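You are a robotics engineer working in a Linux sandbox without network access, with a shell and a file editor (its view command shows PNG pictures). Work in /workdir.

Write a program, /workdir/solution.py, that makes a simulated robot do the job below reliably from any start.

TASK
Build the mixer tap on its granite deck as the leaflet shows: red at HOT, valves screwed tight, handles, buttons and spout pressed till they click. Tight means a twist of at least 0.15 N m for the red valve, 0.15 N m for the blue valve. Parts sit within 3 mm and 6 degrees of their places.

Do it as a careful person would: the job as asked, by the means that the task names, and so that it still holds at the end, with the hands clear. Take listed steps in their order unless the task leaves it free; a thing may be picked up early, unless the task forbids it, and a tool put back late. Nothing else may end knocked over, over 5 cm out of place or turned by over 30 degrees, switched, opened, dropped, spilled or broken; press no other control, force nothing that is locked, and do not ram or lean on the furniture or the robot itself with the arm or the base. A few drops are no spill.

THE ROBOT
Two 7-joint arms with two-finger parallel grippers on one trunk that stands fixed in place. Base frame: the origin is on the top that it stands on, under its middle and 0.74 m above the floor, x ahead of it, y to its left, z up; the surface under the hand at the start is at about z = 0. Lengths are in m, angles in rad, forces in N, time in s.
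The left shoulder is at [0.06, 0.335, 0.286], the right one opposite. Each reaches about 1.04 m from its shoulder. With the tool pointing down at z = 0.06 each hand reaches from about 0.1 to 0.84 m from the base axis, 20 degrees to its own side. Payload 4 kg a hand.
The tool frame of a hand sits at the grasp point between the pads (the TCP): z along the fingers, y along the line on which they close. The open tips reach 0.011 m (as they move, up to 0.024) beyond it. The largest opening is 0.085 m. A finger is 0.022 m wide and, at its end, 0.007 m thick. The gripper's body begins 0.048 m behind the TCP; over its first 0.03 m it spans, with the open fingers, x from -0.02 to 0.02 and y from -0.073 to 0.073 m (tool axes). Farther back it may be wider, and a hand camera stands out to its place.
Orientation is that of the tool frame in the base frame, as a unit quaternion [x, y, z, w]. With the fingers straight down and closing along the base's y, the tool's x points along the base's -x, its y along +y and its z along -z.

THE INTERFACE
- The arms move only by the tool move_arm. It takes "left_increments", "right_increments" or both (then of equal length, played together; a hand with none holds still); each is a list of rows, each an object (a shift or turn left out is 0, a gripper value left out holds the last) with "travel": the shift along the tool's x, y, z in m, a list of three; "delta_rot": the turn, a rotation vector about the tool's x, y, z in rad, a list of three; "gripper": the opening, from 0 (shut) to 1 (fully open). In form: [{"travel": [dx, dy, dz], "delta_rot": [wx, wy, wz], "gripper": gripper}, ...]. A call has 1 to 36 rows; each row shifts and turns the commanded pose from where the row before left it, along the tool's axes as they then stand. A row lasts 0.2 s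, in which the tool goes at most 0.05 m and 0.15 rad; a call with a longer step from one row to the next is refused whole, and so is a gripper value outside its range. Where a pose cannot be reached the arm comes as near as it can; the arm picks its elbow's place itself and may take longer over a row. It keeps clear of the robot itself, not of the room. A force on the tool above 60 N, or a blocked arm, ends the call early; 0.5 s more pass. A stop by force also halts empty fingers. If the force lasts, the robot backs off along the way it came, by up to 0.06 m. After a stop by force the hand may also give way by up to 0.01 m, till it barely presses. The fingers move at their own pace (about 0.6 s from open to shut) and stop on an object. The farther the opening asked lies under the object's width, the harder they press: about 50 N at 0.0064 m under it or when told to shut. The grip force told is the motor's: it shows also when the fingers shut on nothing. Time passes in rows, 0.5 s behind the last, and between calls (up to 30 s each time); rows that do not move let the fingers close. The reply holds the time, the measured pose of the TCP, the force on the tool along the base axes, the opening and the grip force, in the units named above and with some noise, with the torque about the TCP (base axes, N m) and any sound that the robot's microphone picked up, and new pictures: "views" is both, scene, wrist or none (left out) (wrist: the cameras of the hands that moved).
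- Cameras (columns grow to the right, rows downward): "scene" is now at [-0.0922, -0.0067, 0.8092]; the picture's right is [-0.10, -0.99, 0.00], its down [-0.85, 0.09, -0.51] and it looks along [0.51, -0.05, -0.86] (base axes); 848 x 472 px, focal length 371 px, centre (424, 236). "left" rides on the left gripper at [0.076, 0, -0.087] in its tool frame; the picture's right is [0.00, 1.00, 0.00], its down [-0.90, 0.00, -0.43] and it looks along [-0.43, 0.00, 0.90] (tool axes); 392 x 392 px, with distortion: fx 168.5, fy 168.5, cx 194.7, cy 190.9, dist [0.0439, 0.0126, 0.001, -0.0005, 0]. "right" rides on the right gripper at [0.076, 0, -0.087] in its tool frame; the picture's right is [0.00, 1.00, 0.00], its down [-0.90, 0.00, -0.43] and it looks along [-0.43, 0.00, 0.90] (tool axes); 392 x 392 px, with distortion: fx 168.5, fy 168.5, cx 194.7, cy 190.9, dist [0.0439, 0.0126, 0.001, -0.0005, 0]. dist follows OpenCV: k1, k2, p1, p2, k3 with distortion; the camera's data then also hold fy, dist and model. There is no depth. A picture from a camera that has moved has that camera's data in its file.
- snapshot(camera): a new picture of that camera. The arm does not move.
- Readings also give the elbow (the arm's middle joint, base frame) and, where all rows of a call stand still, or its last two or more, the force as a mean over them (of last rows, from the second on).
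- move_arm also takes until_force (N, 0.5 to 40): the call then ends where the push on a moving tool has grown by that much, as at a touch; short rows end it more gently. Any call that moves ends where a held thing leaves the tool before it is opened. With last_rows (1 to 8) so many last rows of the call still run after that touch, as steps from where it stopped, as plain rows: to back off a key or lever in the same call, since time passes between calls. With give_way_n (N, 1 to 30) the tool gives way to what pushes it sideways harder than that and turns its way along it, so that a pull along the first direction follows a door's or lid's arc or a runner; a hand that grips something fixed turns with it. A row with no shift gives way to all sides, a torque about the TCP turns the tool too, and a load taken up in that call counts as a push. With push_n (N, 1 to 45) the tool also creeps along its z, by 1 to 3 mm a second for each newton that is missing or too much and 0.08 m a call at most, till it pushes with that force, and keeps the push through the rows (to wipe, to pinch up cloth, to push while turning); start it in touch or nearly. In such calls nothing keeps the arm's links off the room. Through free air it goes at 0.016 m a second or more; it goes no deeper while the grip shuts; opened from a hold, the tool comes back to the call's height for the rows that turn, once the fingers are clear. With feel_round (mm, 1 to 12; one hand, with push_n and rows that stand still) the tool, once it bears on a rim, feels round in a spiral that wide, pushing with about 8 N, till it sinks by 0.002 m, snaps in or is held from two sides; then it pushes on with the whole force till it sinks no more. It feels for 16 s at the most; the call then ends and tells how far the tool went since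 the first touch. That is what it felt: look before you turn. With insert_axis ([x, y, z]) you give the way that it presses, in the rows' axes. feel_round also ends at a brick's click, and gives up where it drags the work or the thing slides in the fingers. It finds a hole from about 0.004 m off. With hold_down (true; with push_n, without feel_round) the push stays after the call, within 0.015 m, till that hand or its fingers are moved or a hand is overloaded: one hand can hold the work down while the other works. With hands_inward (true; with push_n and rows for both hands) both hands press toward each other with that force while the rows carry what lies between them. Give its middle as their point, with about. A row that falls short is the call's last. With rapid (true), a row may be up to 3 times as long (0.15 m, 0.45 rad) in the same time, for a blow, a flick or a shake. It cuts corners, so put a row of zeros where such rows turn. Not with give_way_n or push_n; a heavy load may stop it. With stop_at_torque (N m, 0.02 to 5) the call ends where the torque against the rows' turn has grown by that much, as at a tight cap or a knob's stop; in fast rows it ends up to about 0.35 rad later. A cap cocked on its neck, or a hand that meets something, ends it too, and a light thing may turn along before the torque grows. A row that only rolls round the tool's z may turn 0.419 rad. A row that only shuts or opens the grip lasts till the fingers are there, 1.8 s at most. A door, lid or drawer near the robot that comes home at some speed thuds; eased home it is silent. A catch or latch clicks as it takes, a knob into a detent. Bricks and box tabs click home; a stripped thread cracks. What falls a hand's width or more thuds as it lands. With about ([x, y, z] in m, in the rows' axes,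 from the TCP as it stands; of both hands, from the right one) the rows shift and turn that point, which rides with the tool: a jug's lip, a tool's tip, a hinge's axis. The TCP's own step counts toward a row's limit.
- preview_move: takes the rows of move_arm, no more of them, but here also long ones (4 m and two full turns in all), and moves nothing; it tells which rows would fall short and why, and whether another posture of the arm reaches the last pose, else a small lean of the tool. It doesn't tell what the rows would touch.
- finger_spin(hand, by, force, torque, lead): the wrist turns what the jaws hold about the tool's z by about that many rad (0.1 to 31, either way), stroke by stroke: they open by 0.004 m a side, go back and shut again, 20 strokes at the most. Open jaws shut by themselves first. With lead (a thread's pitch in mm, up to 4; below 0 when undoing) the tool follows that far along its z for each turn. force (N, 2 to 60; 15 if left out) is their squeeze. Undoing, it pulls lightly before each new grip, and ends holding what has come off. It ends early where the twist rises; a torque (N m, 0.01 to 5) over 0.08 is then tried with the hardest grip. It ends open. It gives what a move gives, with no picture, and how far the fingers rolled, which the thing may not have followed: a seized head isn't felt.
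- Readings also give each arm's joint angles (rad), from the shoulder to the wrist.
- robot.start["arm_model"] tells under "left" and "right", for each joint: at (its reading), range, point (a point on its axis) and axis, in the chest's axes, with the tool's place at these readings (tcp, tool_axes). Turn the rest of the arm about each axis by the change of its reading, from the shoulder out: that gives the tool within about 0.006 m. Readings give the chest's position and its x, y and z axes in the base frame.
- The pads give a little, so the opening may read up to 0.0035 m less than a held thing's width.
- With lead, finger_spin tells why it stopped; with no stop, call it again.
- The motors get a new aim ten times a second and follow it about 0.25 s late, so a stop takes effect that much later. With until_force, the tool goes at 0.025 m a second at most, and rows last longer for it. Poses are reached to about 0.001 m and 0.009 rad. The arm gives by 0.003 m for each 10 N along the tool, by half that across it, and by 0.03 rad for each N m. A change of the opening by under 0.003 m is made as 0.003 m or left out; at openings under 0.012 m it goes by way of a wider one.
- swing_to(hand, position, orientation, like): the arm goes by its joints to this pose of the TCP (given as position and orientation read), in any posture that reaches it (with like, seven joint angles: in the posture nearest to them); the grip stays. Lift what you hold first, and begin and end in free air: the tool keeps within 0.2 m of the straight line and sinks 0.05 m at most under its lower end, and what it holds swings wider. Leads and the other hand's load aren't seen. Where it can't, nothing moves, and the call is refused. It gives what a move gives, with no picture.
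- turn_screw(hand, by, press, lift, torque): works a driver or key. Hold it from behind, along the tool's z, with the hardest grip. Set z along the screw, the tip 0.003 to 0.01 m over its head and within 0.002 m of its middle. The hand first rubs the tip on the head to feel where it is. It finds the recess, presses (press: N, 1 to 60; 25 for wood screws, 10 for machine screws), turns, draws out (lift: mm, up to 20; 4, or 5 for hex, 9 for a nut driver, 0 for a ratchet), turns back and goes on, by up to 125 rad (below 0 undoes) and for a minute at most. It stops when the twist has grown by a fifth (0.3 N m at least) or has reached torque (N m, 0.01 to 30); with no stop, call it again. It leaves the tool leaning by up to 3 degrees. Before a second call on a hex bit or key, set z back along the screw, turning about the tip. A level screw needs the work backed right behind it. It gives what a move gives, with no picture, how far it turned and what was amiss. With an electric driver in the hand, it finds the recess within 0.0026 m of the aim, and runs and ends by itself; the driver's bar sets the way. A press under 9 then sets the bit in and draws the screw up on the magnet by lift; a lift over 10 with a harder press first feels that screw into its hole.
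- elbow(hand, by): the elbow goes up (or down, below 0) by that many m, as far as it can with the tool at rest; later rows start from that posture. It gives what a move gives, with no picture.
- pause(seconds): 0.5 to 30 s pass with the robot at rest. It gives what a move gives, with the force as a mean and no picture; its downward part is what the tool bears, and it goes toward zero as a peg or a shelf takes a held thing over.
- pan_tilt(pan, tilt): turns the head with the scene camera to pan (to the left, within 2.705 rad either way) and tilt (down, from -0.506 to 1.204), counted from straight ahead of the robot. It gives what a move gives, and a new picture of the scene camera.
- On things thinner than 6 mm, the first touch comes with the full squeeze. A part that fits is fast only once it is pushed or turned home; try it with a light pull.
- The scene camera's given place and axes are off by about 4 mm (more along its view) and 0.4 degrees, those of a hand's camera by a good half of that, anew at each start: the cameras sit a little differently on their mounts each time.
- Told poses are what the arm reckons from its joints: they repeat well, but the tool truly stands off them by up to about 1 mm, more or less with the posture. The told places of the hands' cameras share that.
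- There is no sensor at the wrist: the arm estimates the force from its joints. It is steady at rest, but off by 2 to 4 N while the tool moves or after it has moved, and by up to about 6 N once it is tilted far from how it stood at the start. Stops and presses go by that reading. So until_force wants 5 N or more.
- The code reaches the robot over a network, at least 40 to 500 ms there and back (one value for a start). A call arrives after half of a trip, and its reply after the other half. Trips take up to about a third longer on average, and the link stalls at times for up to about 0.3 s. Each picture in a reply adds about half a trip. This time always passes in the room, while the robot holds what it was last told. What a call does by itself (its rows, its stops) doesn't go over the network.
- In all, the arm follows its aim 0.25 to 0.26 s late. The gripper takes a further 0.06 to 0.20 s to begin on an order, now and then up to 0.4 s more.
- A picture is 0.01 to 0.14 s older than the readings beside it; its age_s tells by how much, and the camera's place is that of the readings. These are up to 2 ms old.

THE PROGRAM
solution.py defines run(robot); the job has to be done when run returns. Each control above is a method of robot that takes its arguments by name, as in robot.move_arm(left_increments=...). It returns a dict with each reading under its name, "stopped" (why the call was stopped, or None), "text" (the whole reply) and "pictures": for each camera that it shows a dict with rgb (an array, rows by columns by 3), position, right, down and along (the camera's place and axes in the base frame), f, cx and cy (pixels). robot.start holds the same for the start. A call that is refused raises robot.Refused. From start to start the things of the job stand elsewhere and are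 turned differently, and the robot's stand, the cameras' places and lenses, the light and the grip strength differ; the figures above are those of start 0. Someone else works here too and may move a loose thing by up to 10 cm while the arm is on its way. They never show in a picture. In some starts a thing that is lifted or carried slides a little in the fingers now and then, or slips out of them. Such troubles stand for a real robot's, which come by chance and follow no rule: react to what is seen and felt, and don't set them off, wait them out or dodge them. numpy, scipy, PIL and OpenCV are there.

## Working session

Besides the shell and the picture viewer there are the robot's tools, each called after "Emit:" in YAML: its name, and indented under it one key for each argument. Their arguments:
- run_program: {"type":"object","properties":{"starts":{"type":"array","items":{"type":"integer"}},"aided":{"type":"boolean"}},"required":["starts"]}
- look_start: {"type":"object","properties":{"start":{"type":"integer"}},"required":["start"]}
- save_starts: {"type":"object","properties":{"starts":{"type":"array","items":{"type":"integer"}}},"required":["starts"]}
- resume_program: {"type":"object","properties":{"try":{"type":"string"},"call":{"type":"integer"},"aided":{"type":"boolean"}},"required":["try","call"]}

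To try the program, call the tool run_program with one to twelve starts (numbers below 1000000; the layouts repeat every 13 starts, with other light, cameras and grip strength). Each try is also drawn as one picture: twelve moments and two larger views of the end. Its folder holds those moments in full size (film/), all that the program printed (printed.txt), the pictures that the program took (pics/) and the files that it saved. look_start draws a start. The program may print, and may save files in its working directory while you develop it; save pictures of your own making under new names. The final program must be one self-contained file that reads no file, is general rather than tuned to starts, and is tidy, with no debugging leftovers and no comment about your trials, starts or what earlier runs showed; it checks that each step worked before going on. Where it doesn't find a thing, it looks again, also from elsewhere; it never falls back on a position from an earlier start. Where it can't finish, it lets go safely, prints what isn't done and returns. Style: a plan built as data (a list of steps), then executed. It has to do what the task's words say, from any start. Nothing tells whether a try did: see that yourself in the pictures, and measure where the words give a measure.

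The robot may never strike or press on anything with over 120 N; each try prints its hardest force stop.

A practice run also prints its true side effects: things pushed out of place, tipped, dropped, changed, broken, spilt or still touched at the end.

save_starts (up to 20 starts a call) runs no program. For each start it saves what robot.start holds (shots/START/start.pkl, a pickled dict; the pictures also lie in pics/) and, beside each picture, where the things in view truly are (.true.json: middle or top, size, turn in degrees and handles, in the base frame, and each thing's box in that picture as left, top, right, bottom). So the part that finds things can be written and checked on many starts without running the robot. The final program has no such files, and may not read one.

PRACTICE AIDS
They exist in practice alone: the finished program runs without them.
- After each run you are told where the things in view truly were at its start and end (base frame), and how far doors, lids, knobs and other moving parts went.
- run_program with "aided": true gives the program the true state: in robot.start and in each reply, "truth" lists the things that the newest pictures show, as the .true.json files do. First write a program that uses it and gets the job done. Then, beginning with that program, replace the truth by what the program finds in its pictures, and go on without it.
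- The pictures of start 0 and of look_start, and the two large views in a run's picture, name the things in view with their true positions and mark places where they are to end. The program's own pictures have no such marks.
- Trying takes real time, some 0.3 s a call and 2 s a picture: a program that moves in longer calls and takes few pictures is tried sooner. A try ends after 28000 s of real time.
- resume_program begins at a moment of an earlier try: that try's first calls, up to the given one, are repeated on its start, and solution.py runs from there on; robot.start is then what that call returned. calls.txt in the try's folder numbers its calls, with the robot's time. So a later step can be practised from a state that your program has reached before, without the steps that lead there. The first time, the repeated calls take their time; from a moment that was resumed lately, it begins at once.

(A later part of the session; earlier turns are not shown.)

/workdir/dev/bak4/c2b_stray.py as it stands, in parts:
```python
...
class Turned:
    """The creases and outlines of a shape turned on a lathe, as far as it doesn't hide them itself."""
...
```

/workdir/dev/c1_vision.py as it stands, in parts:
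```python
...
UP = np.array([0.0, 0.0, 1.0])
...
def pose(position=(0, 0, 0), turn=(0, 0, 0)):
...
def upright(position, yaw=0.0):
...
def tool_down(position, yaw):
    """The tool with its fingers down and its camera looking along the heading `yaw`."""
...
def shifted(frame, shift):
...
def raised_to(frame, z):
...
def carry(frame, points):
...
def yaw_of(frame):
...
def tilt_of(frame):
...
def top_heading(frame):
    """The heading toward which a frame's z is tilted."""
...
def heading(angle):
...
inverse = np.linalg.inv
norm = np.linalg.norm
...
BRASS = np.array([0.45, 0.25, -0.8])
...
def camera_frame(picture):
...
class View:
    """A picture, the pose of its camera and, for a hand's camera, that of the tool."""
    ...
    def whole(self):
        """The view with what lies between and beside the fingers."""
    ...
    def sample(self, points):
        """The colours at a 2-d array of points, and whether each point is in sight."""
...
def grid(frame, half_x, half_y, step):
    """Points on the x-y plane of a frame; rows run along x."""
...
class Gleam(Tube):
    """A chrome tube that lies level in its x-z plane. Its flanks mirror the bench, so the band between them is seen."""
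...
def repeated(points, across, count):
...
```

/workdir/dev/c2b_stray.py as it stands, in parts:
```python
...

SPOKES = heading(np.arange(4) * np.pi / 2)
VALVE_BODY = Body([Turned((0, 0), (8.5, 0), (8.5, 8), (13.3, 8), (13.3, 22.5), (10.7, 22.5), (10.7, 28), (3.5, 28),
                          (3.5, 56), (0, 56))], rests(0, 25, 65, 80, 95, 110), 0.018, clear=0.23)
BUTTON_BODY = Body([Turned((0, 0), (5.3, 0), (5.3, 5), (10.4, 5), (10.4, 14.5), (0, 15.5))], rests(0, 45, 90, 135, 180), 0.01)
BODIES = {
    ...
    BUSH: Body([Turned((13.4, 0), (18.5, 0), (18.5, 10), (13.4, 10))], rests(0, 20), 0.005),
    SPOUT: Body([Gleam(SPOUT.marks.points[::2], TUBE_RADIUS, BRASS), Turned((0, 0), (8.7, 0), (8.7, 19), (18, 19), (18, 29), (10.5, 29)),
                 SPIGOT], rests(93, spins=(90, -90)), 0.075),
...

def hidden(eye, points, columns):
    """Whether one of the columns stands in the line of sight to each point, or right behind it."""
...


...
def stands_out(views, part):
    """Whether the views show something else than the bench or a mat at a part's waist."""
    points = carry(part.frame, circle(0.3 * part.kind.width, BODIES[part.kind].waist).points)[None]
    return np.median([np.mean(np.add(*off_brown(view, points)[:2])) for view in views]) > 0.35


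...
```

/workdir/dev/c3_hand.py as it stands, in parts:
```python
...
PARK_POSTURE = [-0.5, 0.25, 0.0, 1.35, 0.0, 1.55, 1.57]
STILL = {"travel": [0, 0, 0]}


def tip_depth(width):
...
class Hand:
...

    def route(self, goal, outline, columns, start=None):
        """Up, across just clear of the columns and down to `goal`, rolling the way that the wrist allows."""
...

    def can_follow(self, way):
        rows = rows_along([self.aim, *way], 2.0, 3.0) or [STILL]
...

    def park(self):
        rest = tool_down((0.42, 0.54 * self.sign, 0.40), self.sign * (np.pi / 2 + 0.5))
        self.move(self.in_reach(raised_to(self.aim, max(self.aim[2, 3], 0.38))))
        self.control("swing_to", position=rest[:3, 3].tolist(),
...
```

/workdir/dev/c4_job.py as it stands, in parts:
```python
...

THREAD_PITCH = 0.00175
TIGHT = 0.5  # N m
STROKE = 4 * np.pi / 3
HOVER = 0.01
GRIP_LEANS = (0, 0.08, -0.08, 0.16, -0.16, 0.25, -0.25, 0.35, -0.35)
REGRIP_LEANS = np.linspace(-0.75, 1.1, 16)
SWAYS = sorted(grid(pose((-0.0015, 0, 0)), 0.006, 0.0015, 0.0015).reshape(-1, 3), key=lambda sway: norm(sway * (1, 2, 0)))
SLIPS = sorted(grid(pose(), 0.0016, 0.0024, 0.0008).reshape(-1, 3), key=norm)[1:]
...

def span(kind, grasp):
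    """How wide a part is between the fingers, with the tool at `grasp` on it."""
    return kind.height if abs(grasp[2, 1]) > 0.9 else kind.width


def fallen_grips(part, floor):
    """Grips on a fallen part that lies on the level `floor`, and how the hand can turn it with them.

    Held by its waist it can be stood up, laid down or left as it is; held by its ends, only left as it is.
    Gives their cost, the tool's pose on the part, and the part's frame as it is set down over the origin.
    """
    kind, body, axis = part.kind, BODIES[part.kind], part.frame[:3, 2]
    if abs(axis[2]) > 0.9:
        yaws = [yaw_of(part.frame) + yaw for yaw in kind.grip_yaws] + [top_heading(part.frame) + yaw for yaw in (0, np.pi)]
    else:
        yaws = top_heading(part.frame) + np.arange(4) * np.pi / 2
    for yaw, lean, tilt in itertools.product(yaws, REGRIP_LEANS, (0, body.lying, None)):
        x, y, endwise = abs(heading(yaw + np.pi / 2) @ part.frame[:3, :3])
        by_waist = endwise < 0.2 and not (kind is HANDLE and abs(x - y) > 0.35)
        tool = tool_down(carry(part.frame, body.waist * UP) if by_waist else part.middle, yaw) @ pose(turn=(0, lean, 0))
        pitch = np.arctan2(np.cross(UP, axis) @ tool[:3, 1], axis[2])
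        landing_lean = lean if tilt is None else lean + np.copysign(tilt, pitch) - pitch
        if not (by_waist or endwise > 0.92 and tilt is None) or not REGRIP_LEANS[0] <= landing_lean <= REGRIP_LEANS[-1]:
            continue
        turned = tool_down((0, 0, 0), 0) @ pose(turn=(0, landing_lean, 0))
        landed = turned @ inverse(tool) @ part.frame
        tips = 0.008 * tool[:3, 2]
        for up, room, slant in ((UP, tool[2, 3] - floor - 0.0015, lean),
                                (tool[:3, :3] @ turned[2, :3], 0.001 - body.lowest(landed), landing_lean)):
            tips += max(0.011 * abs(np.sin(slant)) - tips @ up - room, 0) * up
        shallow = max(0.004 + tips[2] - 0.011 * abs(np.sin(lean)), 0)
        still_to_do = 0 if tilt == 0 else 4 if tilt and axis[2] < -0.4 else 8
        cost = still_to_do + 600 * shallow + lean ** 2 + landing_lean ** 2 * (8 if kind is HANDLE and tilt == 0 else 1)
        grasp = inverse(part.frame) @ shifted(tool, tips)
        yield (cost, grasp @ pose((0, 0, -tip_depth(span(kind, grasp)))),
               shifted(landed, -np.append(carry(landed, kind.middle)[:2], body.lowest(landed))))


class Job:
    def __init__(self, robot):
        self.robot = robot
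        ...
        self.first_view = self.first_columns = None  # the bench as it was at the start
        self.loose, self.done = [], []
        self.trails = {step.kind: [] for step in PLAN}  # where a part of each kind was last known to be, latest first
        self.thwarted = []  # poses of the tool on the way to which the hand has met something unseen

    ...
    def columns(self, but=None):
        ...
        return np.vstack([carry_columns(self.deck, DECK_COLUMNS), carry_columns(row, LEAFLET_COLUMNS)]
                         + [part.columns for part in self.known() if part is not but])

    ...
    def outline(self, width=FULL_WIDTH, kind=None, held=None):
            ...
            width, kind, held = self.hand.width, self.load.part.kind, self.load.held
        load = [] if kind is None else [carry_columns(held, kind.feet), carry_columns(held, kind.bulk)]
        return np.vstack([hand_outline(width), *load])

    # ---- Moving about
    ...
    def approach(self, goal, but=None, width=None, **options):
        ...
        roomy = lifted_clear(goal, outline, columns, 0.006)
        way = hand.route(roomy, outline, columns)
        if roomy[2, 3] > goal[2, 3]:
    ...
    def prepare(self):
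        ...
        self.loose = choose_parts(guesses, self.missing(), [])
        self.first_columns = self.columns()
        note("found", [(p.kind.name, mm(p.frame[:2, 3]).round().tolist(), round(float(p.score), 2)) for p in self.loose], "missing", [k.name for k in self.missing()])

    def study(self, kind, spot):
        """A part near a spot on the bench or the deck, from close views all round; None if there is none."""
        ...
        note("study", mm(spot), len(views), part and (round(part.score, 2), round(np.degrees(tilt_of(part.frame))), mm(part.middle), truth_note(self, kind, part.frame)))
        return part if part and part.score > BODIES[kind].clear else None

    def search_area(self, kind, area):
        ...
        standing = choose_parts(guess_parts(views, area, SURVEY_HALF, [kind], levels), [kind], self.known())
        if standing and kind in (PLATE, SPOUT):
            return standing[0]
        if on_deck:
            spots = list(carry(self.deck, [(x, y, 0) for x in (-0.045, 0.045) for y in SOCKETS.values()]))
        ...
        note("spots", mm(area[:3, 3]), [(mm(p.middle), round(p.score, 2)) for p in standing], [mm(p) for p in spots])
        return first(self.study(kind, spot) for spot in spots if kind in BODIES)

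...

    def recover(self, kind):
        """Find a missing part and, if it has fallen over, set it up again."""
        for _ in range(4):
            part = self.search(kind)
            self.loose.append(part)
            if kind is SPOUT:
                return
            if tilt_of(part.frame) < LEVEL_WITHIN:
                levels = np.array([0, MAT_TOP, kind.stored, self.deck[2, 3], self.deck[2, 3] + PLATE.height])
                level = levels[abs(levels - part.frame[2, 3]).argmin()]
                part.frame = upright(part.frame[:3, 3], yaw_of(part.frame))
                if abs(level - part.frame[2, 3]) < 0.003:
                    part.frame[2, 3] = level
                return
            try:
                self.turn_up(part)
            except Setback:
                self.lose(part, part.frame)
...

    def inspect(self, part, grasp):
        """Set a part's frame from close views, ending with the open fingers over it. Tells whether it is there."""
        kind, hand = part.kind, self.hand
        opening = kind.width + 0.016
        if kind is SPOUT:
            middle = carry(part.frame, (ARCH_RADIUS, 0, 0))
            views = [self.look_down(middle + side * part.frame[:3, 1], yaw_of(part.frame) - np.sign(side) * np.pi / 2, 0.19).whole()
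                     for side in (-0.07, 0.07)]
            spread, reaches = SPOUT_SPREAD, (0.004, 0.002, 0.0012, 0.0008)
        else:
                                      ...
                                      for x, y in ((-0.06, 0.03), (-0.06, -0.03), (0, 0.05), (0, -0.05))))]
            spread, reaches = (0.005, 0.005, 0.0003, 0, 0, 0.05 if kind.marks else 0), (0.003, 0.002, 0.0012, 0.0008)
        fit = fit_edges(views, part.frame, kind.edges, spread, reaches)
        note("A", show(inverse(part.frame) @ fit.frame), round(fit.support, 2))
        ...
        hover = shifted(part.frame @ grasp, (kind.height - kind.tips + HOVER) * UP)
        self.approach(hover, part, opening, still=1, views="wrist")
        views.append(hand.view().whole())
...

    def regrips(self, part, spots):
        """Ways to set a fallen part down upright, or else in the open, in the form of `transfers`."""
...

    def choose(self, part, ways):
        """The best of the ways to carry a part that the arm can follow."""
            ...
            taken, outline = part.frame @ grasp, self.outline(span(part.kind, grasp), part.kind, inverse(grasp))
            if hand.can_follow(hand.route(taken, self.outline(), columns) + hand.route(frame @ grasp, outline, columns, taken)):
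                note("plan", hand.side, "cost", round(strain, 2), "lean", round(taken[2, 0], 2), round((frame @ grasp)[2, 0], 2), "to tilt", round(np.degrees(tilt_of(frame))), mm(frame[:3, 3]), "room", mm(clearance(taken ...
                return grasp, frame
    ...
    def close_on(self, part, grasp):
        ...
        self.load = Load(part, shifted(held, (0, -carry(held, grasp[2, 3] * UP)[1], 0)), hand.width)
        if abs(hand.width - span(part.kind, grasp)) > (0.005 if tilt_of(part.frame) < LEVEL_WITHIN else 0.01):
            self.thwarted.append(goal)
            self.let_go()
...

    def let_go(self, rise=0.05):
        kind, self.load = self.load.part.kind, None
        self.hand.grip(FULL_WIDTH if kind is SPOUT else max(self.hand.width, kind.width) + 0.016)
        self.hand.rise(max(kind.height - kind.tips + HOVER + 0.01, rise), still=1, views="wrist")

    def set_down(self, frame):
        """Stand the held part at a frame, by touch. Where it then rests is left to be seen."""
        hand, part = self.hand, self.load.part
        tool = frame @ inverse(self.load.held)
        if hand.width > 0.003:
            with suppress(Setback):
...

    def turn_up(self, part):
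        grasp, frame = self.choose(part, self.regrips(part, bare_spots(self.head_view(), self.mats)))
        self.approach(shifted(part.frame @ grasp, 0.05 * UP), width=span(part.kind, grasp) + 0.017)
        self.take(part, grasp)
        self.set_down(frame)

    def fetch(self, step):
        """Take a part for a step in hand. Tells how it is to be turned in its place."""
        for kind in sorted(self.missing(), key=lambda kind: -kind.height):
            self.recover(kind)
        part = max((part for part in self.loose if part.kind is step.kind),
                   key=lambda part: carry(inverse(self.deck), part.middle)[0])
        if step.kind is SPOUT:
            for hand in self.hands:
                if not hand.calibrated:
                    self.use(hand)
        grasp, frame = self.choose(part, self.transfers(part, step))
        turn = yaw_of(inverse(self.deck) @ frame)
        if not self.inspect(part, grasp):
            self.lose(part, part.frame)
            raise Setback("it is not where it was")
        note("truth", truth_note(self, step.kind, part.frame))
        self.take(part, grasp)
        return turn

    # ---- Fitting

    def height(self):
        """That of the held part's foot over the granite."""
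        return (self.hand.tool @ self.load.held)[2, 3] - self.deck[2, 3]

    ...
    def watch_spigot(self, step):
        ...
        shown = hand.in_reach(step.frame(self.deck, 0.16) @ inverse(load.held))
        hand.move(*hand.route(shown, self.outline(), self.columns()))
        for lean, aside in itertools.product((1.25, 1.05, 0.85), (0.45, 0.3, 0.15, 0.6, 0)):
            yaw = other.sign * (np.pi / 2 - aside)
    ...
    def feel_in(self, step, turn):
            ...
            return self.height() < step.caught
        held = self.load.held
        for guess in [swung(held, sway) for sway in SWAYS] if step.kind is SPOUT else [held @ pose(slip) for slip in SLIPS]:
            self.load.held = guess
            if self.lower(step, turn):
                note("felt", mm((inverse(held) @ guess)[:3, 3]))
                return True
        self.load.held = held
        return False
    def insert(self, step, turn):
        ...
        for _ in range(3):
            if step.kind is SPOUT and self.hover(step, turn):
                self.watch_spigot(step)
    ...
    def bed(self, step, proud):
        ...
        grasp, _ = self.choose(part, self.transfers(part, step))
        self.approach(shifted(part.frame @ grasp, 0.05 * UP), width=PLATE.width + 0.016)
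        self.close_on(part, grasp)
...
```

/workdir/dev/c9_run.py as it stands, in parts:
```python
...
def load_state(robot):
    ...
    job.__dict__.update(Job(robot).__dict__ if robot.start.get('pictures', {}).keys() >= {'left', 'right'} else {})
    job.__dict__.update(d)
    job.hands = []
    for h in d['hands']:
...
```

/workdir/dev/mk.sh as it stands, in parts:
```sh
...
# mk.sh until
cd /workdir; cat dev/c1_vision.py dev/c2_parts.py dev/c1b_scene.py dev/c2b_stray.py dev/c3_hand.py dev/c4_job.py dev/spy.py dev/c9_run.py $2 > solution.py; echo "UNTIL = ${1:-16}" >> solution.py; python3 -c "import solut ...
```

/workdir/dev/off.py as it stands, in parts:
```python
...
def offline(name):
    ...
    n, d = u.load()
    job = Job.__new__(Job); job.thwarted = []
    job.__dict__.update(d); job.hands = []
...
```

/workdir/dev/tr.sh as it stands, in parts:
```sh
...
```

View /workdir/v/ls44b.png

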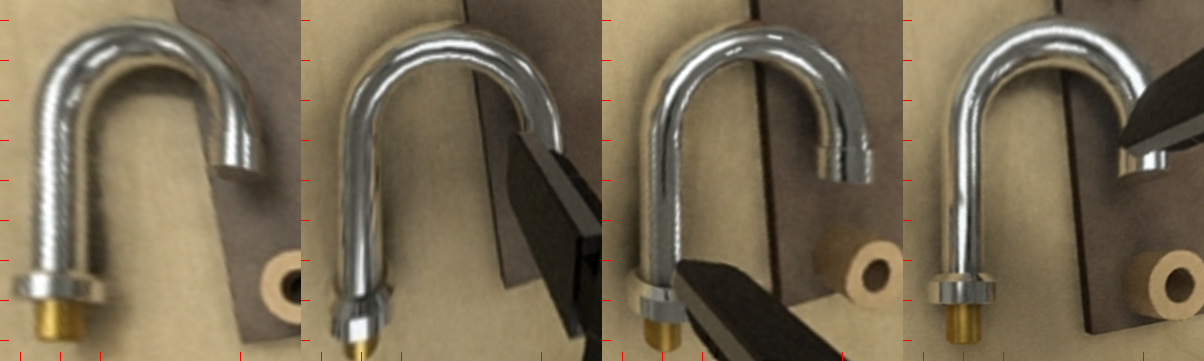

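```bash
cd /workdir; python3 - <<'EOF'
def rep(a,b):
    global s
    assert s.count(a)==1, (s.count(a), a)
    s=s.replace(a,b)
def cut(a,b,new):
    global s
    i=s.index(a); j=s.index(b,i); s=s[:i]+new+s[j:]

p='dev/c3_hand.py'; s=open(p).read()
rep('''STILL = {"travel": [0, 0, 0]}
''','''STILL = {"travel": [0, 0, 0]}
RACKS = (0, 0, 0.03, 2.0)  # a column that takes in the bench, the mats and the racks on them
''')
cut('    def route(self, goal','    def can_follow(self, way):','''    def at_least(self, tool, height):
        return self.in_reach(raised_to(tool, max(tool[2, 3], height)))

    def clear_height(self, start, goal, outline, columns):
        """How high the tool has to be to pass from one pose to another."""
        shares = np.linspace(0, 1, 3 * len(rows_along([start, goal], 0.045, 0.3)) + 1)
        for height in np.arange(0.05, 0.45, 0.01):
            ends = self.at_least(start, height), self.at_least(goal, height)
            if all(clearance(between(*ends, share), outline, columns) > 0.011 for share in shares):
                break
        return height

    def route(self, goal, outline, columns, start=None, low=False):
        """Up, across just clear of the columns and down to `goal`, rolling the way that the wrist allows.

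        A low route climbs only where it has to, so that what it carries has not far to fall.
        """
        rolls = self.present_roll() if start is None else self.roll(start), self.roll(goal)
        start = self.aim if start is None else start
        way, columns = [start, goal], np.vstack([columns, RACKS])
        if abs(rolls[1] - rolls[0]) > 1 or norm((goal - start)[:3, 3]) > 0.1:
            middle = (start[:3, 3] + goal[:3, 3]) / 2
            way.insert(1, tool_down(middle, self.bearing(middle) + np.mean(rolls)))
            if low:
                stations = [between(a, b, share) for a, b in zip(way, way[1:]) for share in (0.25, 0.5, 0.75, 1)]
                way[1:-1] = [raised_to(station, min(start[2, 3], goal[2, 3])) for station in stations[:-1]]
        legs = [self.clear_height(a, b, outline, columns) for a, b in zip(way, way[1:])]
        ahead, behind = np.maximum.accumulate(legs[::-1])[::-1], np.maximum.accumulate(legs)
        legs = np.minimum(ahead, behind) if low else np.maximum(ahead, behind)
        heights = np.maximum(np.append(legs, 0), np.append(0, legs))
        return [self.at_least(point, height) for point, height in zip(way, heights)] + [goal]

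''')
rep('self.move(self.in_reach(raised_to(self.aim, max(self.aim[2, 3], 0.38))))','self.move(self.at_least(self.aim, 0.38))')
open(p,'w').write(s)

p='dev/c2b_stray.py'; s=open(p).read()
cut('    SPOUT: Body(','}\n','''    SPOUT: Body([Gleam(SPOUT.marks.points[::2], TUBE_RADIUS, BRASS), SPIGOT,
                 Turned((0, 0), (8.7, 0), (8.7, 19), (17, 19), (17, 29), (10.5, 29))], rests(93, spins=(90, -90)), 0.06, clear=0.22),
''')
rep('rests(0, 45, 90, 135, 180), 0.01)','rests(0, 42, 90, 135, 180), 0.01)')
rep('''    """Whether the views show something else than the bench or a mat at a part's waist."""
    points = carry(part.frame, circle(0.3 * part.kind.width, BODIES[part.kind].waist).points)[None]
''','''    """Whether the views show something else than the bench or a mat at a part's waist; at a button's, its colour."""
    points = carry(part.frame, circle(0.3 * part.kind.width, BODIES[part.kind].waist).points)[None]
    if BODIES[part.kind] is BUTTON_BODY:
        colours = [view.sample(points)[0] for view in views]
        return sorted(np.mean(each @ part.kind.tint > 0.3 * each.mean(2)) for each in colours)[-2] > 0.4
''')
rep('''def hidden(eye, points, columns):''','''def find_slanted_plate(views, area):
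    """The plate where it lies aslant on other things, from its outer holes; None if it isn't there."""
    holes = [peak for rise in np.arange(0.01, 0.095, 0.006)
             for peak in peaks(*ring_scores(views, shifted(area, rise * UP), (0.2, 0.18), [circle(0.015)]), 6, 0.03)]
    frames = []
    for (hot, _), (cold, _) in itertools.combinations(holes, 2):
        x, y, z = cold - hot
        if abs(norm(cold - hot) - 2 * SOCKETS["cold"]) < 0.005:
            slant = upright((hot + cold) / 2, np.arctan2(-x, y)) @ pose(turn=(np.arctan2(z, np.hypot(x, y)), 0, 0))
            frames += [slant @ pose(turn=(0, roll, 0)) @ pose(-PLATE.height * UP) for roll in np.linspace(-0.45, 0.45, 7)]
    if not frames:
        return None
    edges = PLATE.edges + [PLATE_SIDES]
    scores = sum(edge_scores(views, np.array(frames), edge, 0.002) for edge in edges)
    fits = [fit_edges(views, frames[index], edges, (0.003, 0.003, 0.004, 0.03, 0.1, 0.03), (0.003, 0.002, 0.0012)).frame
            for index in np.argsort(-scores)[:8]]
    scores = np.mean([edge_scores(views, np.array(fits), edge, 0.0012) for edge in edges], 0)
    note("slanted", np.round(scores, 2))
    return Part(PLATE, fits[scores.argmax()], scores.max()) if scores.max() > 0.45 else None


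def hidden(eye, points, columns):''')
rep('''SPOKES = heading(''','''PLATE_SIDES = repeated(np.linspace((0.028, -0.1, 0.01), (0.028, 0.1, 0.01), 40), np.tile((1.0, 0, 0), (40, 1)), 2)
SPOKES = heading(''')
open(p,'w').write(s)

p='dev/c4_job.py'; s=open(p).read()
rep('SWAYS = sorted(grid(pose((-0.0015, 0, 0)), 0.006, 0.0015, 0.0015).reshape(-1, 3), key=lambda sway: norm(sway * (1, 2, 0)))',
    'SWAYS = sorted(grid(pose((-0.0015, 0, 0)), 0.006, 0.0015, 0.0015).reshape(-1, 3), key=lambda sway: norm(sway * (1, 2, 0)))')
cut('def span(kind, grasp):','class Job:','''def span(kind, grasp):
    """How wide a part is between the fingers, with the tool at `grasp` on it."""
    endwise = min(abs(grasp[2, 1]), 1)
    return kind.width if endwise < 0.2 else kind.height * endwise + 2 * kind.bulk[0][3] * np.sqrt(1 - endwise ** 2)


def fallen_grips(part, floor):
    """Grips on a fallen part that lies on the level `floor`, and how the hand can turn it with them.

    Held by its waist it can be stood up or laid down; held anyhow it can be moved as it lies (a tilt of None).
    Gives their cost, the tool's pose on the part, and the part's frame as it is set down over the origin.
    """
    kind, body, axis = part.kind, BODIES[part.kind], part.frame[:3, 2]
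    yaws = list(top_heading(part.frame) + np.arange(12) * np.pi / 6)
    if abs(axis[2]) > 0.9:
        yaws += [yaw_of(part.frame) + yaw for yaw in kind.grip_yaws]
    choices = [(tilt, 0) for tilt in (0, body.lying)] + [(None, aside) for aside in (0, -0.005, 0.005)]
    for yaw, lean, (tilt, aside) in itertools.product(yaws, REGRIP_LEANS, choices):
        x, y, endwise = abs(heading(yaw + np.pi / 2) @ part.frame[:3, :3])
        if endwise < 0.2:
            point, fit = carry(part.frame, body.waist * UP), kind is not HANDLE or abs(x - y) < 0.35
        else:
            point, fit = part.middle, tilt is None and kind is not SPOUT
        tool = tool_down(point + aside * heading(yaw), yaw) @ pose(turn=(0, lean, 0))
        pitch = np.arctan2(np.cross(UP, axis) @ tool[:3, 1], axis[2])
        landing_lean = lean if tilt is None else lean + np.copysign(tilt, pitch) - pitch
        if not (fit and REGRIP_LEANS[0] <= landing_lean <= REGRIP_LEANS[-1]) or tilt and axis[2] > -0.4:
            continue
        turned = tool_down((0, 0, 0), 0) @ pose(turn=(0, landing_lean, 0))
        landed = turned @ inverse(tool) @ part.frame
        lowest, tips = body.lowest(landed), 0.008 * tool[:3, 2]
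        for up, room, slant in ((UP, tool[2, 3] - floor - 0.0015, lean),
                                (tool[:3, :3] @ turned[2, :3], 0.001 - lowest, landing_lean)):
            tips += max(0.011 * abs(np.sin(slant)) - tips @ up - room, 0) * up
        shallow = max(0.004 + tips[2] - 0.011 * abs(np.sin(lean)), 0)
        still_to_do = 0 if tilt == 0 else 4 if tilt else 8 + 100 * abs(aside) + 4 * endwise * np.hypot(x, y)
        cost = still_to_do + 600 * shallow + lean ** 2 + landing_lean ** 2 * (8 if kind is HANDLE and tilt == 0 else 1)
        grasp = inverse(part.frame) @ shifted(tool, tips)
        if span(kind, grasp) + SNUG < FULL_WIDTH:
            yield (cost, grasp @ pose((0, 0, -tip_depth(span(kind, grasp)))),
                   shifted(landed, -np.append(carry(landed, kind.middle)[:2], lowest)))


''')
rep('''HOVER = 0.01
''','''HOVER = 0.01
ROOMY, SNUG = 0.016, 0.012  # by how much the fingers open wider than a part
''')
rep('''        load = [] if kind is None else [carry_columns(held, kind.feet), carry_columns(held, kind.bulk)]
        return np.vstack([hand_outline(width), *load])
''','''        if kind is None:
            return hand_outline(width)
        load = carry_columns(held, np.vstack([kind.feet, kind.bulk]))
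        load[:, 2] += load[:, 3] * np.sin(tilt_of(held))
        return np.vstack([hand_outline(width), load])
''')
rep('way = hand.route(roomy, outline, columns)','way = hand.route(roomy, outline, columns, low=bool(self.load))')
rep('''    def study(self, kind, spot):''','''    def study(self, kind, spot, centred=False):''')
rep('''        return part if part and part.score > BODIES[kind].clear else None
''','''        if part and not centred and part.score > 0.7 * BODIES[kind].clear and norm((part.middle - spot)[:2]) > 0.03:
            return self.study(kind, self.ground(part.middle), True)
        return part if part and part.score > BODIES[kind].clear else None
''')
rep('''        if standing and kind in (PLATE, SPOUT):
            return standing[0]
''','''        if kind is PLATE:
            return find_slanted_plate(views, area) or first(standing)
        if standing and kind is SPOUT:
            return standing[0]
''')
rep('return first(self.study(kind, spot) for spot in spots if kind in BODIES)','return first(self.study(kind, spot) for spot in spots)')
cut('    def recover(self, kind):','    def inspect(self, part, grasp):','''    def recover(self, kind):
        """Find a missing part. If it stands level, it is set on the level that it has to be on."""
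        part = self.search(kind)
        if kind not in (PLATE, SPOUT) and tilt_of(part.frame) < LEVEL_WITHIN:
            level = min((0, MAT_TOP, kind.stored), key=lambda level: abs(level - part.frame[2, 3]))
            part.frame = upright(part.frame[:3, 3], yaw_of(part.frame))
            if abs(level - part.frame[2, 3]) < 0.003:
                part.frame[2, 3] = level
        self.loose.append(part)

    def ready(self, part):
        """Whether a part can be taken straight to its place."""
        if part.kind in (PLATE, SPOUT):
            return part.kind is PLATE or tilt_of(part.frame) < LEVEL_WITHIN
        return tilt_of(part.frame) < LEVEL_WITHIN and part.frame[2, 3] < self.deck[2, 3] / 2

''')
rep('''        opening = kind.width + 0.016
        if kind is SPOUT:
            middle = carry(part.frame, (ARCH_RADIUS, 0, 0))
            views = [self.look_down(middle + side * part.frame[:3, 1], yaw_of(part.frame) - np.sign(side) * np.pi / 2, 0.19).whole()
                     for side in (-0.07, 0.07)]
''','''        if kind is SPOUT:
            middle = carry(part.frame, (ARCH_RADIUS, 0, 0))
            views = [self.look_down(middle + side * 0.07 * part.frame[:3, 1], yaw_of(part.frame) - side * np.pi / 2,
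                                    part.frame[2, 3] + 0.178).whole() for side in (-1, 1)]
''')
rep('self.approach(hover, part, opening, still=1, views="wrist")','self.approach(hover, part, kind.width + ROOMY, still=1, views="wrist")')
cut('    def regrips(self, part, spots):','    def choose(self, part, ways):','''    def landings(self, kind, landed, spots):
        """Frames in which to set a part down that is turned like `landed`, each with its cost. The spout stands only in its socket."""
        yaws = np.arange(12) * np.pi / 6
        if kind is SPOUT and tilt_of(landed) < 0.3:
            return [(0, LAST_STEP.frame(self.deck, LAST_STEP.seat, yaw)) for yaw in yaws]
        size = max(np.hypot(x, y) + radius for x, y, _, radius in Part(kind, landed).columns)
        return [(60 * max(size + 0.025 - room, 0), upright(spot, yaw) @ landed) for spot, room in spots for yaw in yaws]

    def regrips(self, part, spots):
        """Ways to set a fallen part down upright, or else in the open, in the form of `transfers`."""
        kind, others = part.kind, self.columns(but=part)
        waist = BODIES[kind].waist * UP
        floor = max(BODIES[kind].lowest(part.frame), MAT_TOP * on_mat(carry(part.frame, waist), self.mats, 0.008))

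        def strain(hand, tool, width):
            return hand.strain(tool, hand_outline(width + SNUG), others, 0.05)

        picks = [(cost + strain(hand, part.frame @ grasp, span(kind, grasp)) + self.misgiving(part.frame @ grasp), hand, grasp, landed)
                 for cost, grasp, landed in fallen_grips(part, floor) for hand in self.hands]
        for cost, hand, grasp, landed in sorted((pick for pick in picks if pick[0] < np.inf), key=lambda pick: pick[0])[:24]:
            for cramped, frame in self.landings(kind, landed, spots):
                total = cost + cramped + strain(hand, frame @ grasp, span(kind, grasp))
                if total < np.inf and tilt_of(frame) > 0.3:
                    yaw = top_heading(frame) if frame[2, 2] > -0.9 else yaw_of(frame @ grasp)
                    total += min(sum(strain(hand, leaning(carry(frame, waist), yaw + turn, lean, kind.width), kind.width)
                                     for lean in (0.9, -0.65)) for turn in (0, np.pi))
                yield total + norm(frame[:3, 3] - part.middle), hand, grasp, frame

''')
rep('''            if hand.can_follow(hand.route(taken, self.outline(), columns) + hand.route(frame @ grasp, outline, columns, taken)):
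''','''            there = hand.route(taken, self.outline(), columns)
            if hand.can_follow(there + hand.route(frame @ grasp, outline, columns, taken, low=True)):
''')
rep('''        if abs(hand.width - span(part.kind, grasp)) > (0.005 if tilt_of(part.frame) < LEVEL_WITHIN else 0.01):
''','''        if abs(hand.width - part.kind.width) > 0.005 if self.ready(part) else hand.width < 0.005:
''')
cut('    def let_go(self, rise=0.05):','    def set_down(self, frame):','''    def let_go(self, rise=0.05):
        hand, kind, held = self.hand, self.load.part.kind, self.load.held
        self.load = None
        hand.grip(max(hand.width, kind.width) + ROOMY)
        if kind is SPOUT:
            hand.move(hand.aim @ pose((0, 0, -0.08 * (abs(held[1, 1]) < 0.7))), step=0.015)
            hand.grip(FULL_WIDTH)
        hand.rise(max(kind.height - kind.tips + HOVER + 0.01, rise), still=1, views="wrist")

''')
cut('    def turn_up(self, part):','        if step.kind is SPOUT:\n            for hand in self.hands:','''    def turn_up(self, part):
        """Bring a fallen part a step nearer to standing in the open."""
        self.lose(part, part.frame)
        grasp, frame = self.choose(part, self.regrips(part, bare_spots(self.head_view(), self.mats)))
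        self.approach(shifted(part.frame @ grasp, 0.05 * UP), width=span(part.kind, grasp) + SNUG)
        self.take(part, grasp)
        if part.kind is not SPOUT or tilt_of(frame) > 0.3:
            return self.set_down(frame)
        turn = yaw_of(inverse(self.deck) @ frame)
        if not self.insert(LAST_STEP, turn):
            raise Setback("it slipped out of the fingers")
        self.let_go()
        self.loose.append(Part(SPOUT, LAST_STEP.frame(self.deck, LAST_STEP.seat + LAST_STEP.proud, turn) @ SPOUT_LEAN))

    def next_part(self, kind):
        """A part of a kind that is ready to be taken. All missing parts are found first, as they may be in the way."""
        for _ in range(6):
            for missing in sorted(self.missing(), key=lambda kind: -kind.height):
                self.recover(missing)
            part = max((part for part in self.loose if part.kind is kind),
                       key=lambda part: (not self.ready(part), carry(inverse(self.deck), part.middle)[0]))
            if self.ready(part):
                return part
            self.turn_up(part)
        raise Setback("it does not stay upright")

    def fetch(self, step):
        """Take a part for a step in hand. Tells how it is to be turned in its place."""
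        part = self.next_part(step.kind)
''')
rep('''        hand.move(*hand.route(shown, self.outline(), self.columns()))
''','''        self.approach(shown)
''')
rep('''        held = self.load.held
        for guess in [swung(held, sway) for sway in SWAYS] if step.kind is SPOUT else [held @ pose(slip) for slip in SLIPS]:
''','''        held = self.load.held
        if step.kind is PLATE:
            guesses = [held @ pose(slip) for slip in SLIPS]
        else:
            guesses = [swung(held, (x, y, z) if abs(held[1, 1]) > 0.7 else (y, x, z)) for x, y, z in SWAYS]
        for guess in guesses:
''')
rep('if step.kind is SPOUT and self.hover(step, turn):','if step.kind is SPOUT and self.ready(self.load.part) and self.hover(step, turn):')
rep('''THREAD_PITCH =''','''LAST_STEP = PLAN[-1]
THREAD_PITCH =''')
s=s.replace('kind.width + 0.016','kind.width + ROOMY').replace('PLATE.width + 0.016','PLATE.width + ROOMY')
open(p,'w').write(s)
EOF
dev/mk.sh; cat > dev/t_rt.py <<'EOF'
exec(open('/workdir/dev/off.py').read())
import glob
fs=sorted(glob.glob('state/028_start39_*.pkl'),key=lambda f:int(f.split('_')[-1][:-4]))
for f in fs[:12:1][::3]+[fs[11]]:
    job=offline(f[6:-4]); step=PLAN[len(job.done)]
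    part=max((p for p in job.loose if p.kind is step.kind),key=lambda p:carry(inverse(job.deck),p.middle)[0])
    c,hand,grasp,frame=min(job.transfers(part,step),key=lambda w:w[0])
    job.loose.remove(part); job.load=Load(part,inverse(grasp),part.kind.width); job.hand=hand; hand.width=part.kind.width
    t=time.time(); st=shifted(part.frame@grasp,0.03*UP)
    way=hand.route(shifted(frame@grasp,(step.entry-step.seat+HOVER)*UP),job.outline(),job.columns(),st,low=True)
    print(step,round(time.time()-t,2),len(rows_along([st]+way,0.045)),[int((w@inverse(grasp))[2,3]*1000) for w in way])
job=offline('028_start44_339'); L=pickle.load(open('runs/028_start44/log.pkl','rb')); hv=View(L[0]['pic'],camera_frame(L[0]['pic']))
job.loose=[]; spots=bare_spots(hv,job.mats); print([(mm(p[:2]).round(),int(r*1000)) for p,r in spots[:6]])
for spin in (90,-90):
  for yaw in np.radians(np.arange(0,360,60)):
    fr=upright((0,0,0),yaw)@pose(turn=(0,np.radians(94),0))@upright((0,0,0),np.radians(spin))
    fr=shifted(fr,np.array([0.387,0.516,0])-np.append(carry(fr,SPOUT.middle)[:2],BODIES[SPOUT].lowest(fr)))
    t=time.time(); ways=sorted(job.regrips(Part(SPOUT,fr),spots),key=lambda w:w[0]); w=ways[0]
    print(spin,round(np.degrees(yaw)),round(time.time()-t,1),round(w[0],1),w[1].side,'lean',round(np.arcsin((fr@w[2])[2,0]),2),round(np.arcsin((w[3]@w[2])[2,0]),2),'tilt',round(np.degrees(tilt_of(w[3]))))
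EOF
python3 dev/t_rt.py
```

```text
cover plate (middle) 0.06 18 [88, 88, 88, 118, 138, 138, 138, 138, 138, 132]
rosette (hot) 0.05 12 [47, 47, 47, 87, 87, 97, 157, 157, 157, 153]
shroud (cold) 0.03 18 [44, 44, 44, 84, 94, 134, 154, 154, 154, 153]
cross handle (hot) 0.05 18 [44, 84, 154, 164, 164, 164, 164, 164, 164, 153]
red button (hot) 0.05 19 [46, 46, 46, 146, 176, 176, 176, 176, 176, 166]
[(array([315., 564.]), 76), (array([ 234., -297.]), 70), (array([327., -66.]), 69), (array([366., 597.]), 69), (array([426., 615.]), 60), (array([555., 591.]), 57)]
90 0 3.0 1.9 left lean -0.75 0.89 tilt 0
90 60 2.9 1.9 left lean -0.75 0.89 tilt 0
90 120 2.8 2.0 left lean -0.75 0.89 tilt 0
90 180 3.0 2.3 left lean -0.75 0.89 tilt 0
90 240 3.2 11.8 left lean -0.01 -0.01 tilt 94
90 300 2.8 2.0 left lean -0.75 0.89 tilt 0
-90 0 2.9 1.9 left lean -0.75 0.89 tilt 0
-90 60 3.0 1.9 left lean -0.75 0.89 tilt 0
-90 120 2.7 2.0 left lean -0.75 0.89 tilt 0
-90 180 3.3 11.9 left lean -0.01 -0.01 tilt 94
-90 240 3.0 2.0 right lean 0.98 -0.66 tilt 0
-90 300 2.7 2.0 left lean -0.75 0.89 tilt 0
```

```bash
cd /workdir; python3 - <<'EOF'
def rep(a,b):
    global s
    assert s.count(a)==1, (s.count(a), a)
    s=s.replace(a,b)
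p='dev/c4_job.py'; s=open(p).read()
rep('''            spread, reaches = (0.005, 0.005, 0.0003, 0, 0, 0.05 if kind.marks else 0), (0.003, 0.002, 0.0012, 0.0008)
''','''            aslant = (0.002, 0.02, 0.02) if tilt_of(part.frame) > 0.001 else (0.0003, 0, 0)
            spread, reaches = (0.005, 0.005, *aslant, 0.05 if kind.marks else 0), (0.003, 0.002, 0.0012, 0.0008)
''')
rep('''        self.first_columns = self.columns()
''','''        self.stands = [(*part.frame[:2, 3], 0.031, 0.02) for part in self.loose if part.kind is SPOUT]
        self.first_columns = self.columns()
''')
rep('''                         + [part.columns for part in self.known() if part is not but])''','''                         + self.stands + [part.columns for part in self.known() if part is not but])''')
rep("        self.loose, self.done = [], []\n","        self.loose, self.done, self.stands = [], [], []\n")
open(p,'w').write(s)
p='dev/c9_run.py'; s=open(p).read()
rep("    job.__dict__.update(d)\n","    job.stands = [(*p['frame'][:2, 3], 0.031, 0.02) for p in d['loose'] if p['kind'] is SPOUT]\n    job.__dict__.update(d)\n")
open(p,'w').write(s)
p='dev/off.py'; s=open(p).read()
rep("job.thwarted = []","job.thwarted = []; job.stands = []")
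open(p,'w').write(s)
p='dev/spy.py'; s=open(p).read()
open(p,'w').write(s)
EOF
cat > dev/x7.py <<'EOF'


# artificial slips inside the real job
CHANCE = {'valve': 0.3, 'shroud': 0.2, 'sleeve': 0.2, 'handle': 0.3, 'button': 0.3, 'collar': 0.2, 'rosette': 0.1, 'bush': 0.1, 'plate': 0.7, 'spout': 0.8}
_fetch, _hover = Job.fetch, Job.hover
DROPPED = set()


def fetch(self, step):
    turn = _fetch(self, step)
    rng = np.random.default_rng([int(abs(self.mats[0][0, 3]) * 1e5), PLAN.index(step), SEED, int(self.first_view.picture['f'] * 100)])
    if step not in DROPPED and rng.random() < CHANCE[step.kind.name.split()[-1]]:
        DROPPED.add(step)
        hand = self.hand
        over = step.frame(self.deck, step.entry + HOVER, turn) @ inverse(self.load.held)
        rows = rows_along([hand.aim, *hand.route(over, self.outline(), self.columns(), low=True)], 0.045)
        k = min(int(rng.choice([-1, -1, 0, 1, 2, 2, 3, 3, 4, 6, 8, 11, 14])), len(rows) - 2)
        rows = rows[:k + 3] if k >= 0 else [STILL] * 3
        rows[max(k, 0)] = {**rows[max(k, 0)], 'gripper': (step.kind.width + 0.006) / FULL_WIDTH}
        hand.play(rows)
        hand.aim = hand.tool
        hand.grip(0)
        note('dropped', k)
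        SPY.skip = True
    return turn


def hover(self, step, turn):
    if getattr(SPY, '__dict__').get('skip', False):
        SPY.skip = step.kind is SPOUT and getattr(SPY, '__dict__').pop('again', True) and not setattr(SPY, 'again', False)
        self.hand.look()
        return self.holds()
    return _hover(self, step, turn)


Job.fetch, Job.hover = fetch, hover
SEED = 1
EOF
grep -n "SAVED" runs/028_start44/trace.txt | tail -2; grep -n "SAVED" runs/028_start39/trace.txt | tail -1; dev/mk.sh
```

```text
465:SAVED at call 325
489:SAVED at call 339
365:SAVED at call 251
```

Emit:
resume_program:
  try: "028_start44"
  call: 339
  aided: true

```text
start 44: the program ran to its end; ended at 2084 s after 373 calls; force stops 1, the hardest at 76 N; side effects: none; picture: runs/029_start44/film.png
truly, at the start (base frame, m): granite tap deck middle [0.475, 0.1, 0.062], turned 97.0 degrees; cover plate middle [0.478, -0.293, 0.022], turned -174.0 degrees; flat rosette middle [0.576, -0.151, 0.014], turned 96.0 degrees; bell shroud middle [0.565, 0.317, 0.024], turned 90.0 degrees; spline sleeve middle [0.565, 0.385, 0.017], turned 90.0 degrees; flat rosette middle [0.501, -0.159, 0.014], turned 96.0 degrees; bell shroud middle [0.495, 0.317, 0.024], turned 90.0 degrees; spline sleeve middle [0.505, 0.385, 0.017], turned 90.0 degrees; tall spout collar middle [0.421, -0.179, 0.024], turned 96.0 degrees; spout bush middle [0.355, -0.221, 0.014], turned 96.0 degrees; red valve middle [0.511, -0.224, 0.04], turned 96.0 degrees; cross handle middle [0.42, 0.325, 0.026], turned 90.0 degrees; red button middle [0.505, 0.45, 0.018], turned 90.0 degrees; blue valve middle [0.581, -0.217, 0.04], turned 96.0 degrees; cross handle middle [0.34, 0.325, 0.026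], turned 90.0 degrees; blue button middle [0.562, 0.45, 0.018], turned 90.0 degrees
truly, at the end (base frame, m): granite tap deck middle [0.475, 0.1, 0.062], turned 97.0 degrees; cover plate middle [0.475, 0.1, 0.078], turned -83.0 degrees; flat rosette middle [0.486, 0.011, 0.088], turned -167.0 degrees; bell shroud middle [0.486, 0.011, 0.108], turned 7.0 degrees; flat rosette middle [0.465, 0.189, 0.088], turned 157.0 degrees; bell shroud middle [0.464, 0.19, 0.108], turned 31.0 degrees; tall spout collar middle [0.476, 0.101, 0.098], turned 67.0 degrees; spout bush middle [0.476, 0.101, 0.118], turned 67.0 degrees; cross handle middle [0.486, 0.011, 0.14], turned 97.0 degrees; red button middle [0.486, 0.011, 0.159], turned -24.0 degrees; cross handle middle [0.464, 0.189, 0.14], turned 97.0 degrees; blue button middle [0.464, 0.189, 0.159], turned 7.0 degrees; swan neck spout middle [0.454, 0.616, 0.069], turned 123.0 degrees; handle board middle [0.504, 0.565, 0.016], turned 126.0 degrees
resumed /workdir/state/028_start44_339.npy 0.00014142135623738226
tion.py", line 1725, in next_part
    self.recover(missing)
    ~~~~~~~~~~~~^^^^^^^^^
  File "solution.py", line 1551, in recover
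    part = self.search(kind)
  File "solution.py", line 1547, in search
    raise Stuck(f"the {kind.name}: it is not found")
<run_path>.Stuck: the spout: it is not found
```

```bash
cd /workdir; dev/tr.sh 029_start44 "===== spout" 48 150 | grep -v "\[85.0\] .*pic"
```

```text
===== spout (middle)
plan left cost 0.45 lean -0.05 0.0 to tilt 0 [476.6 99.8 103.7] room 76.8
A [-0.3 -0.1 0.6] r[-1.1 2.7 -3.1] 0.71
345 793.1 L 13 [37.0] [332.1 446.4 206. ] yaw 179.4 F [-0.1, 0.1, 0.7] w 0.0373 0.0 pic2 
B [ 0.1 0.9 -0.4] r[ 0.3 0.1 -0. ] 0.66 AB [-0.2 -0.1 -0.6] r[-1.6 0.9 9.1] 0.53
truth 
346 796.9 L 14 {'uf': 10} [332.8 445.7 135.5] yaw -180.0 F [0.7, 0.0, 2.0] w 0.0373 0.0 
347 797.9 L 1 [331.7 445.8 133. ] yaw -180.0 F [0.1, -2.1, 1.0] w 0.0373 0.1 
348 799.2 L 1 [0.0] [331.6 445.8 133.1] yaw -180.0 F [0.0, -2.0, 1.4] w 0.0207 35.6 
349 800.6 L 2 [331.3 445.7 162.8] yaw -180.0 F [0.2, -0.6, 1.3] w 0.0 26.8 
 >> stopped in row 2 (left hand): the held thing left the tool
SETBACK it slipped in the fingers
350 802.0 L 1 [37.0] [331.3 445.6 162.7] yaw -180.0 F [0.2, -0.6, 1.3] w 0.0368 0.1 
351 803.0 L 1 [331.2 445.6 162.7] yaw -180.0 F [0.2, -0.6, 1.4] w 0.0368 0.1 
352 804.5 L 1 [85.0] [331.2 445.6 162.7] yaw -180.0 F [0.2, -0.6, 1.3] w 0.0851 0.1 
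353 806.7 L 7 [331.7 445.2 246.7] yaw -180.0 F [0.3, 0.5, 1.7] w 0.0851 0.1 pic3 
spots [366.2 445.7 0. ] [] [([468.2, 451.7, 0. ])]
study [468.2 451.7 0. ] 4 ((0.07), 89, ([408.2, 545.6, 22.9]), '')
spots [438. 378. 9.] [] [([462., 519., 0.])]
study [462. 519. 0.] 4 ((0.08), 90, ([453.5, 557.3, 54.4]), '')
spots [438. 528. 9.] [] [([429., 579., 0.])]
 >> stopped in row 5 (left hand): the force on the tool passed its limit at 76 N (the readings are from after the stop)
study [429. 579. 0.] 4 ((0.0), 95, ([412. , 598.8, 34. ]), '')
```

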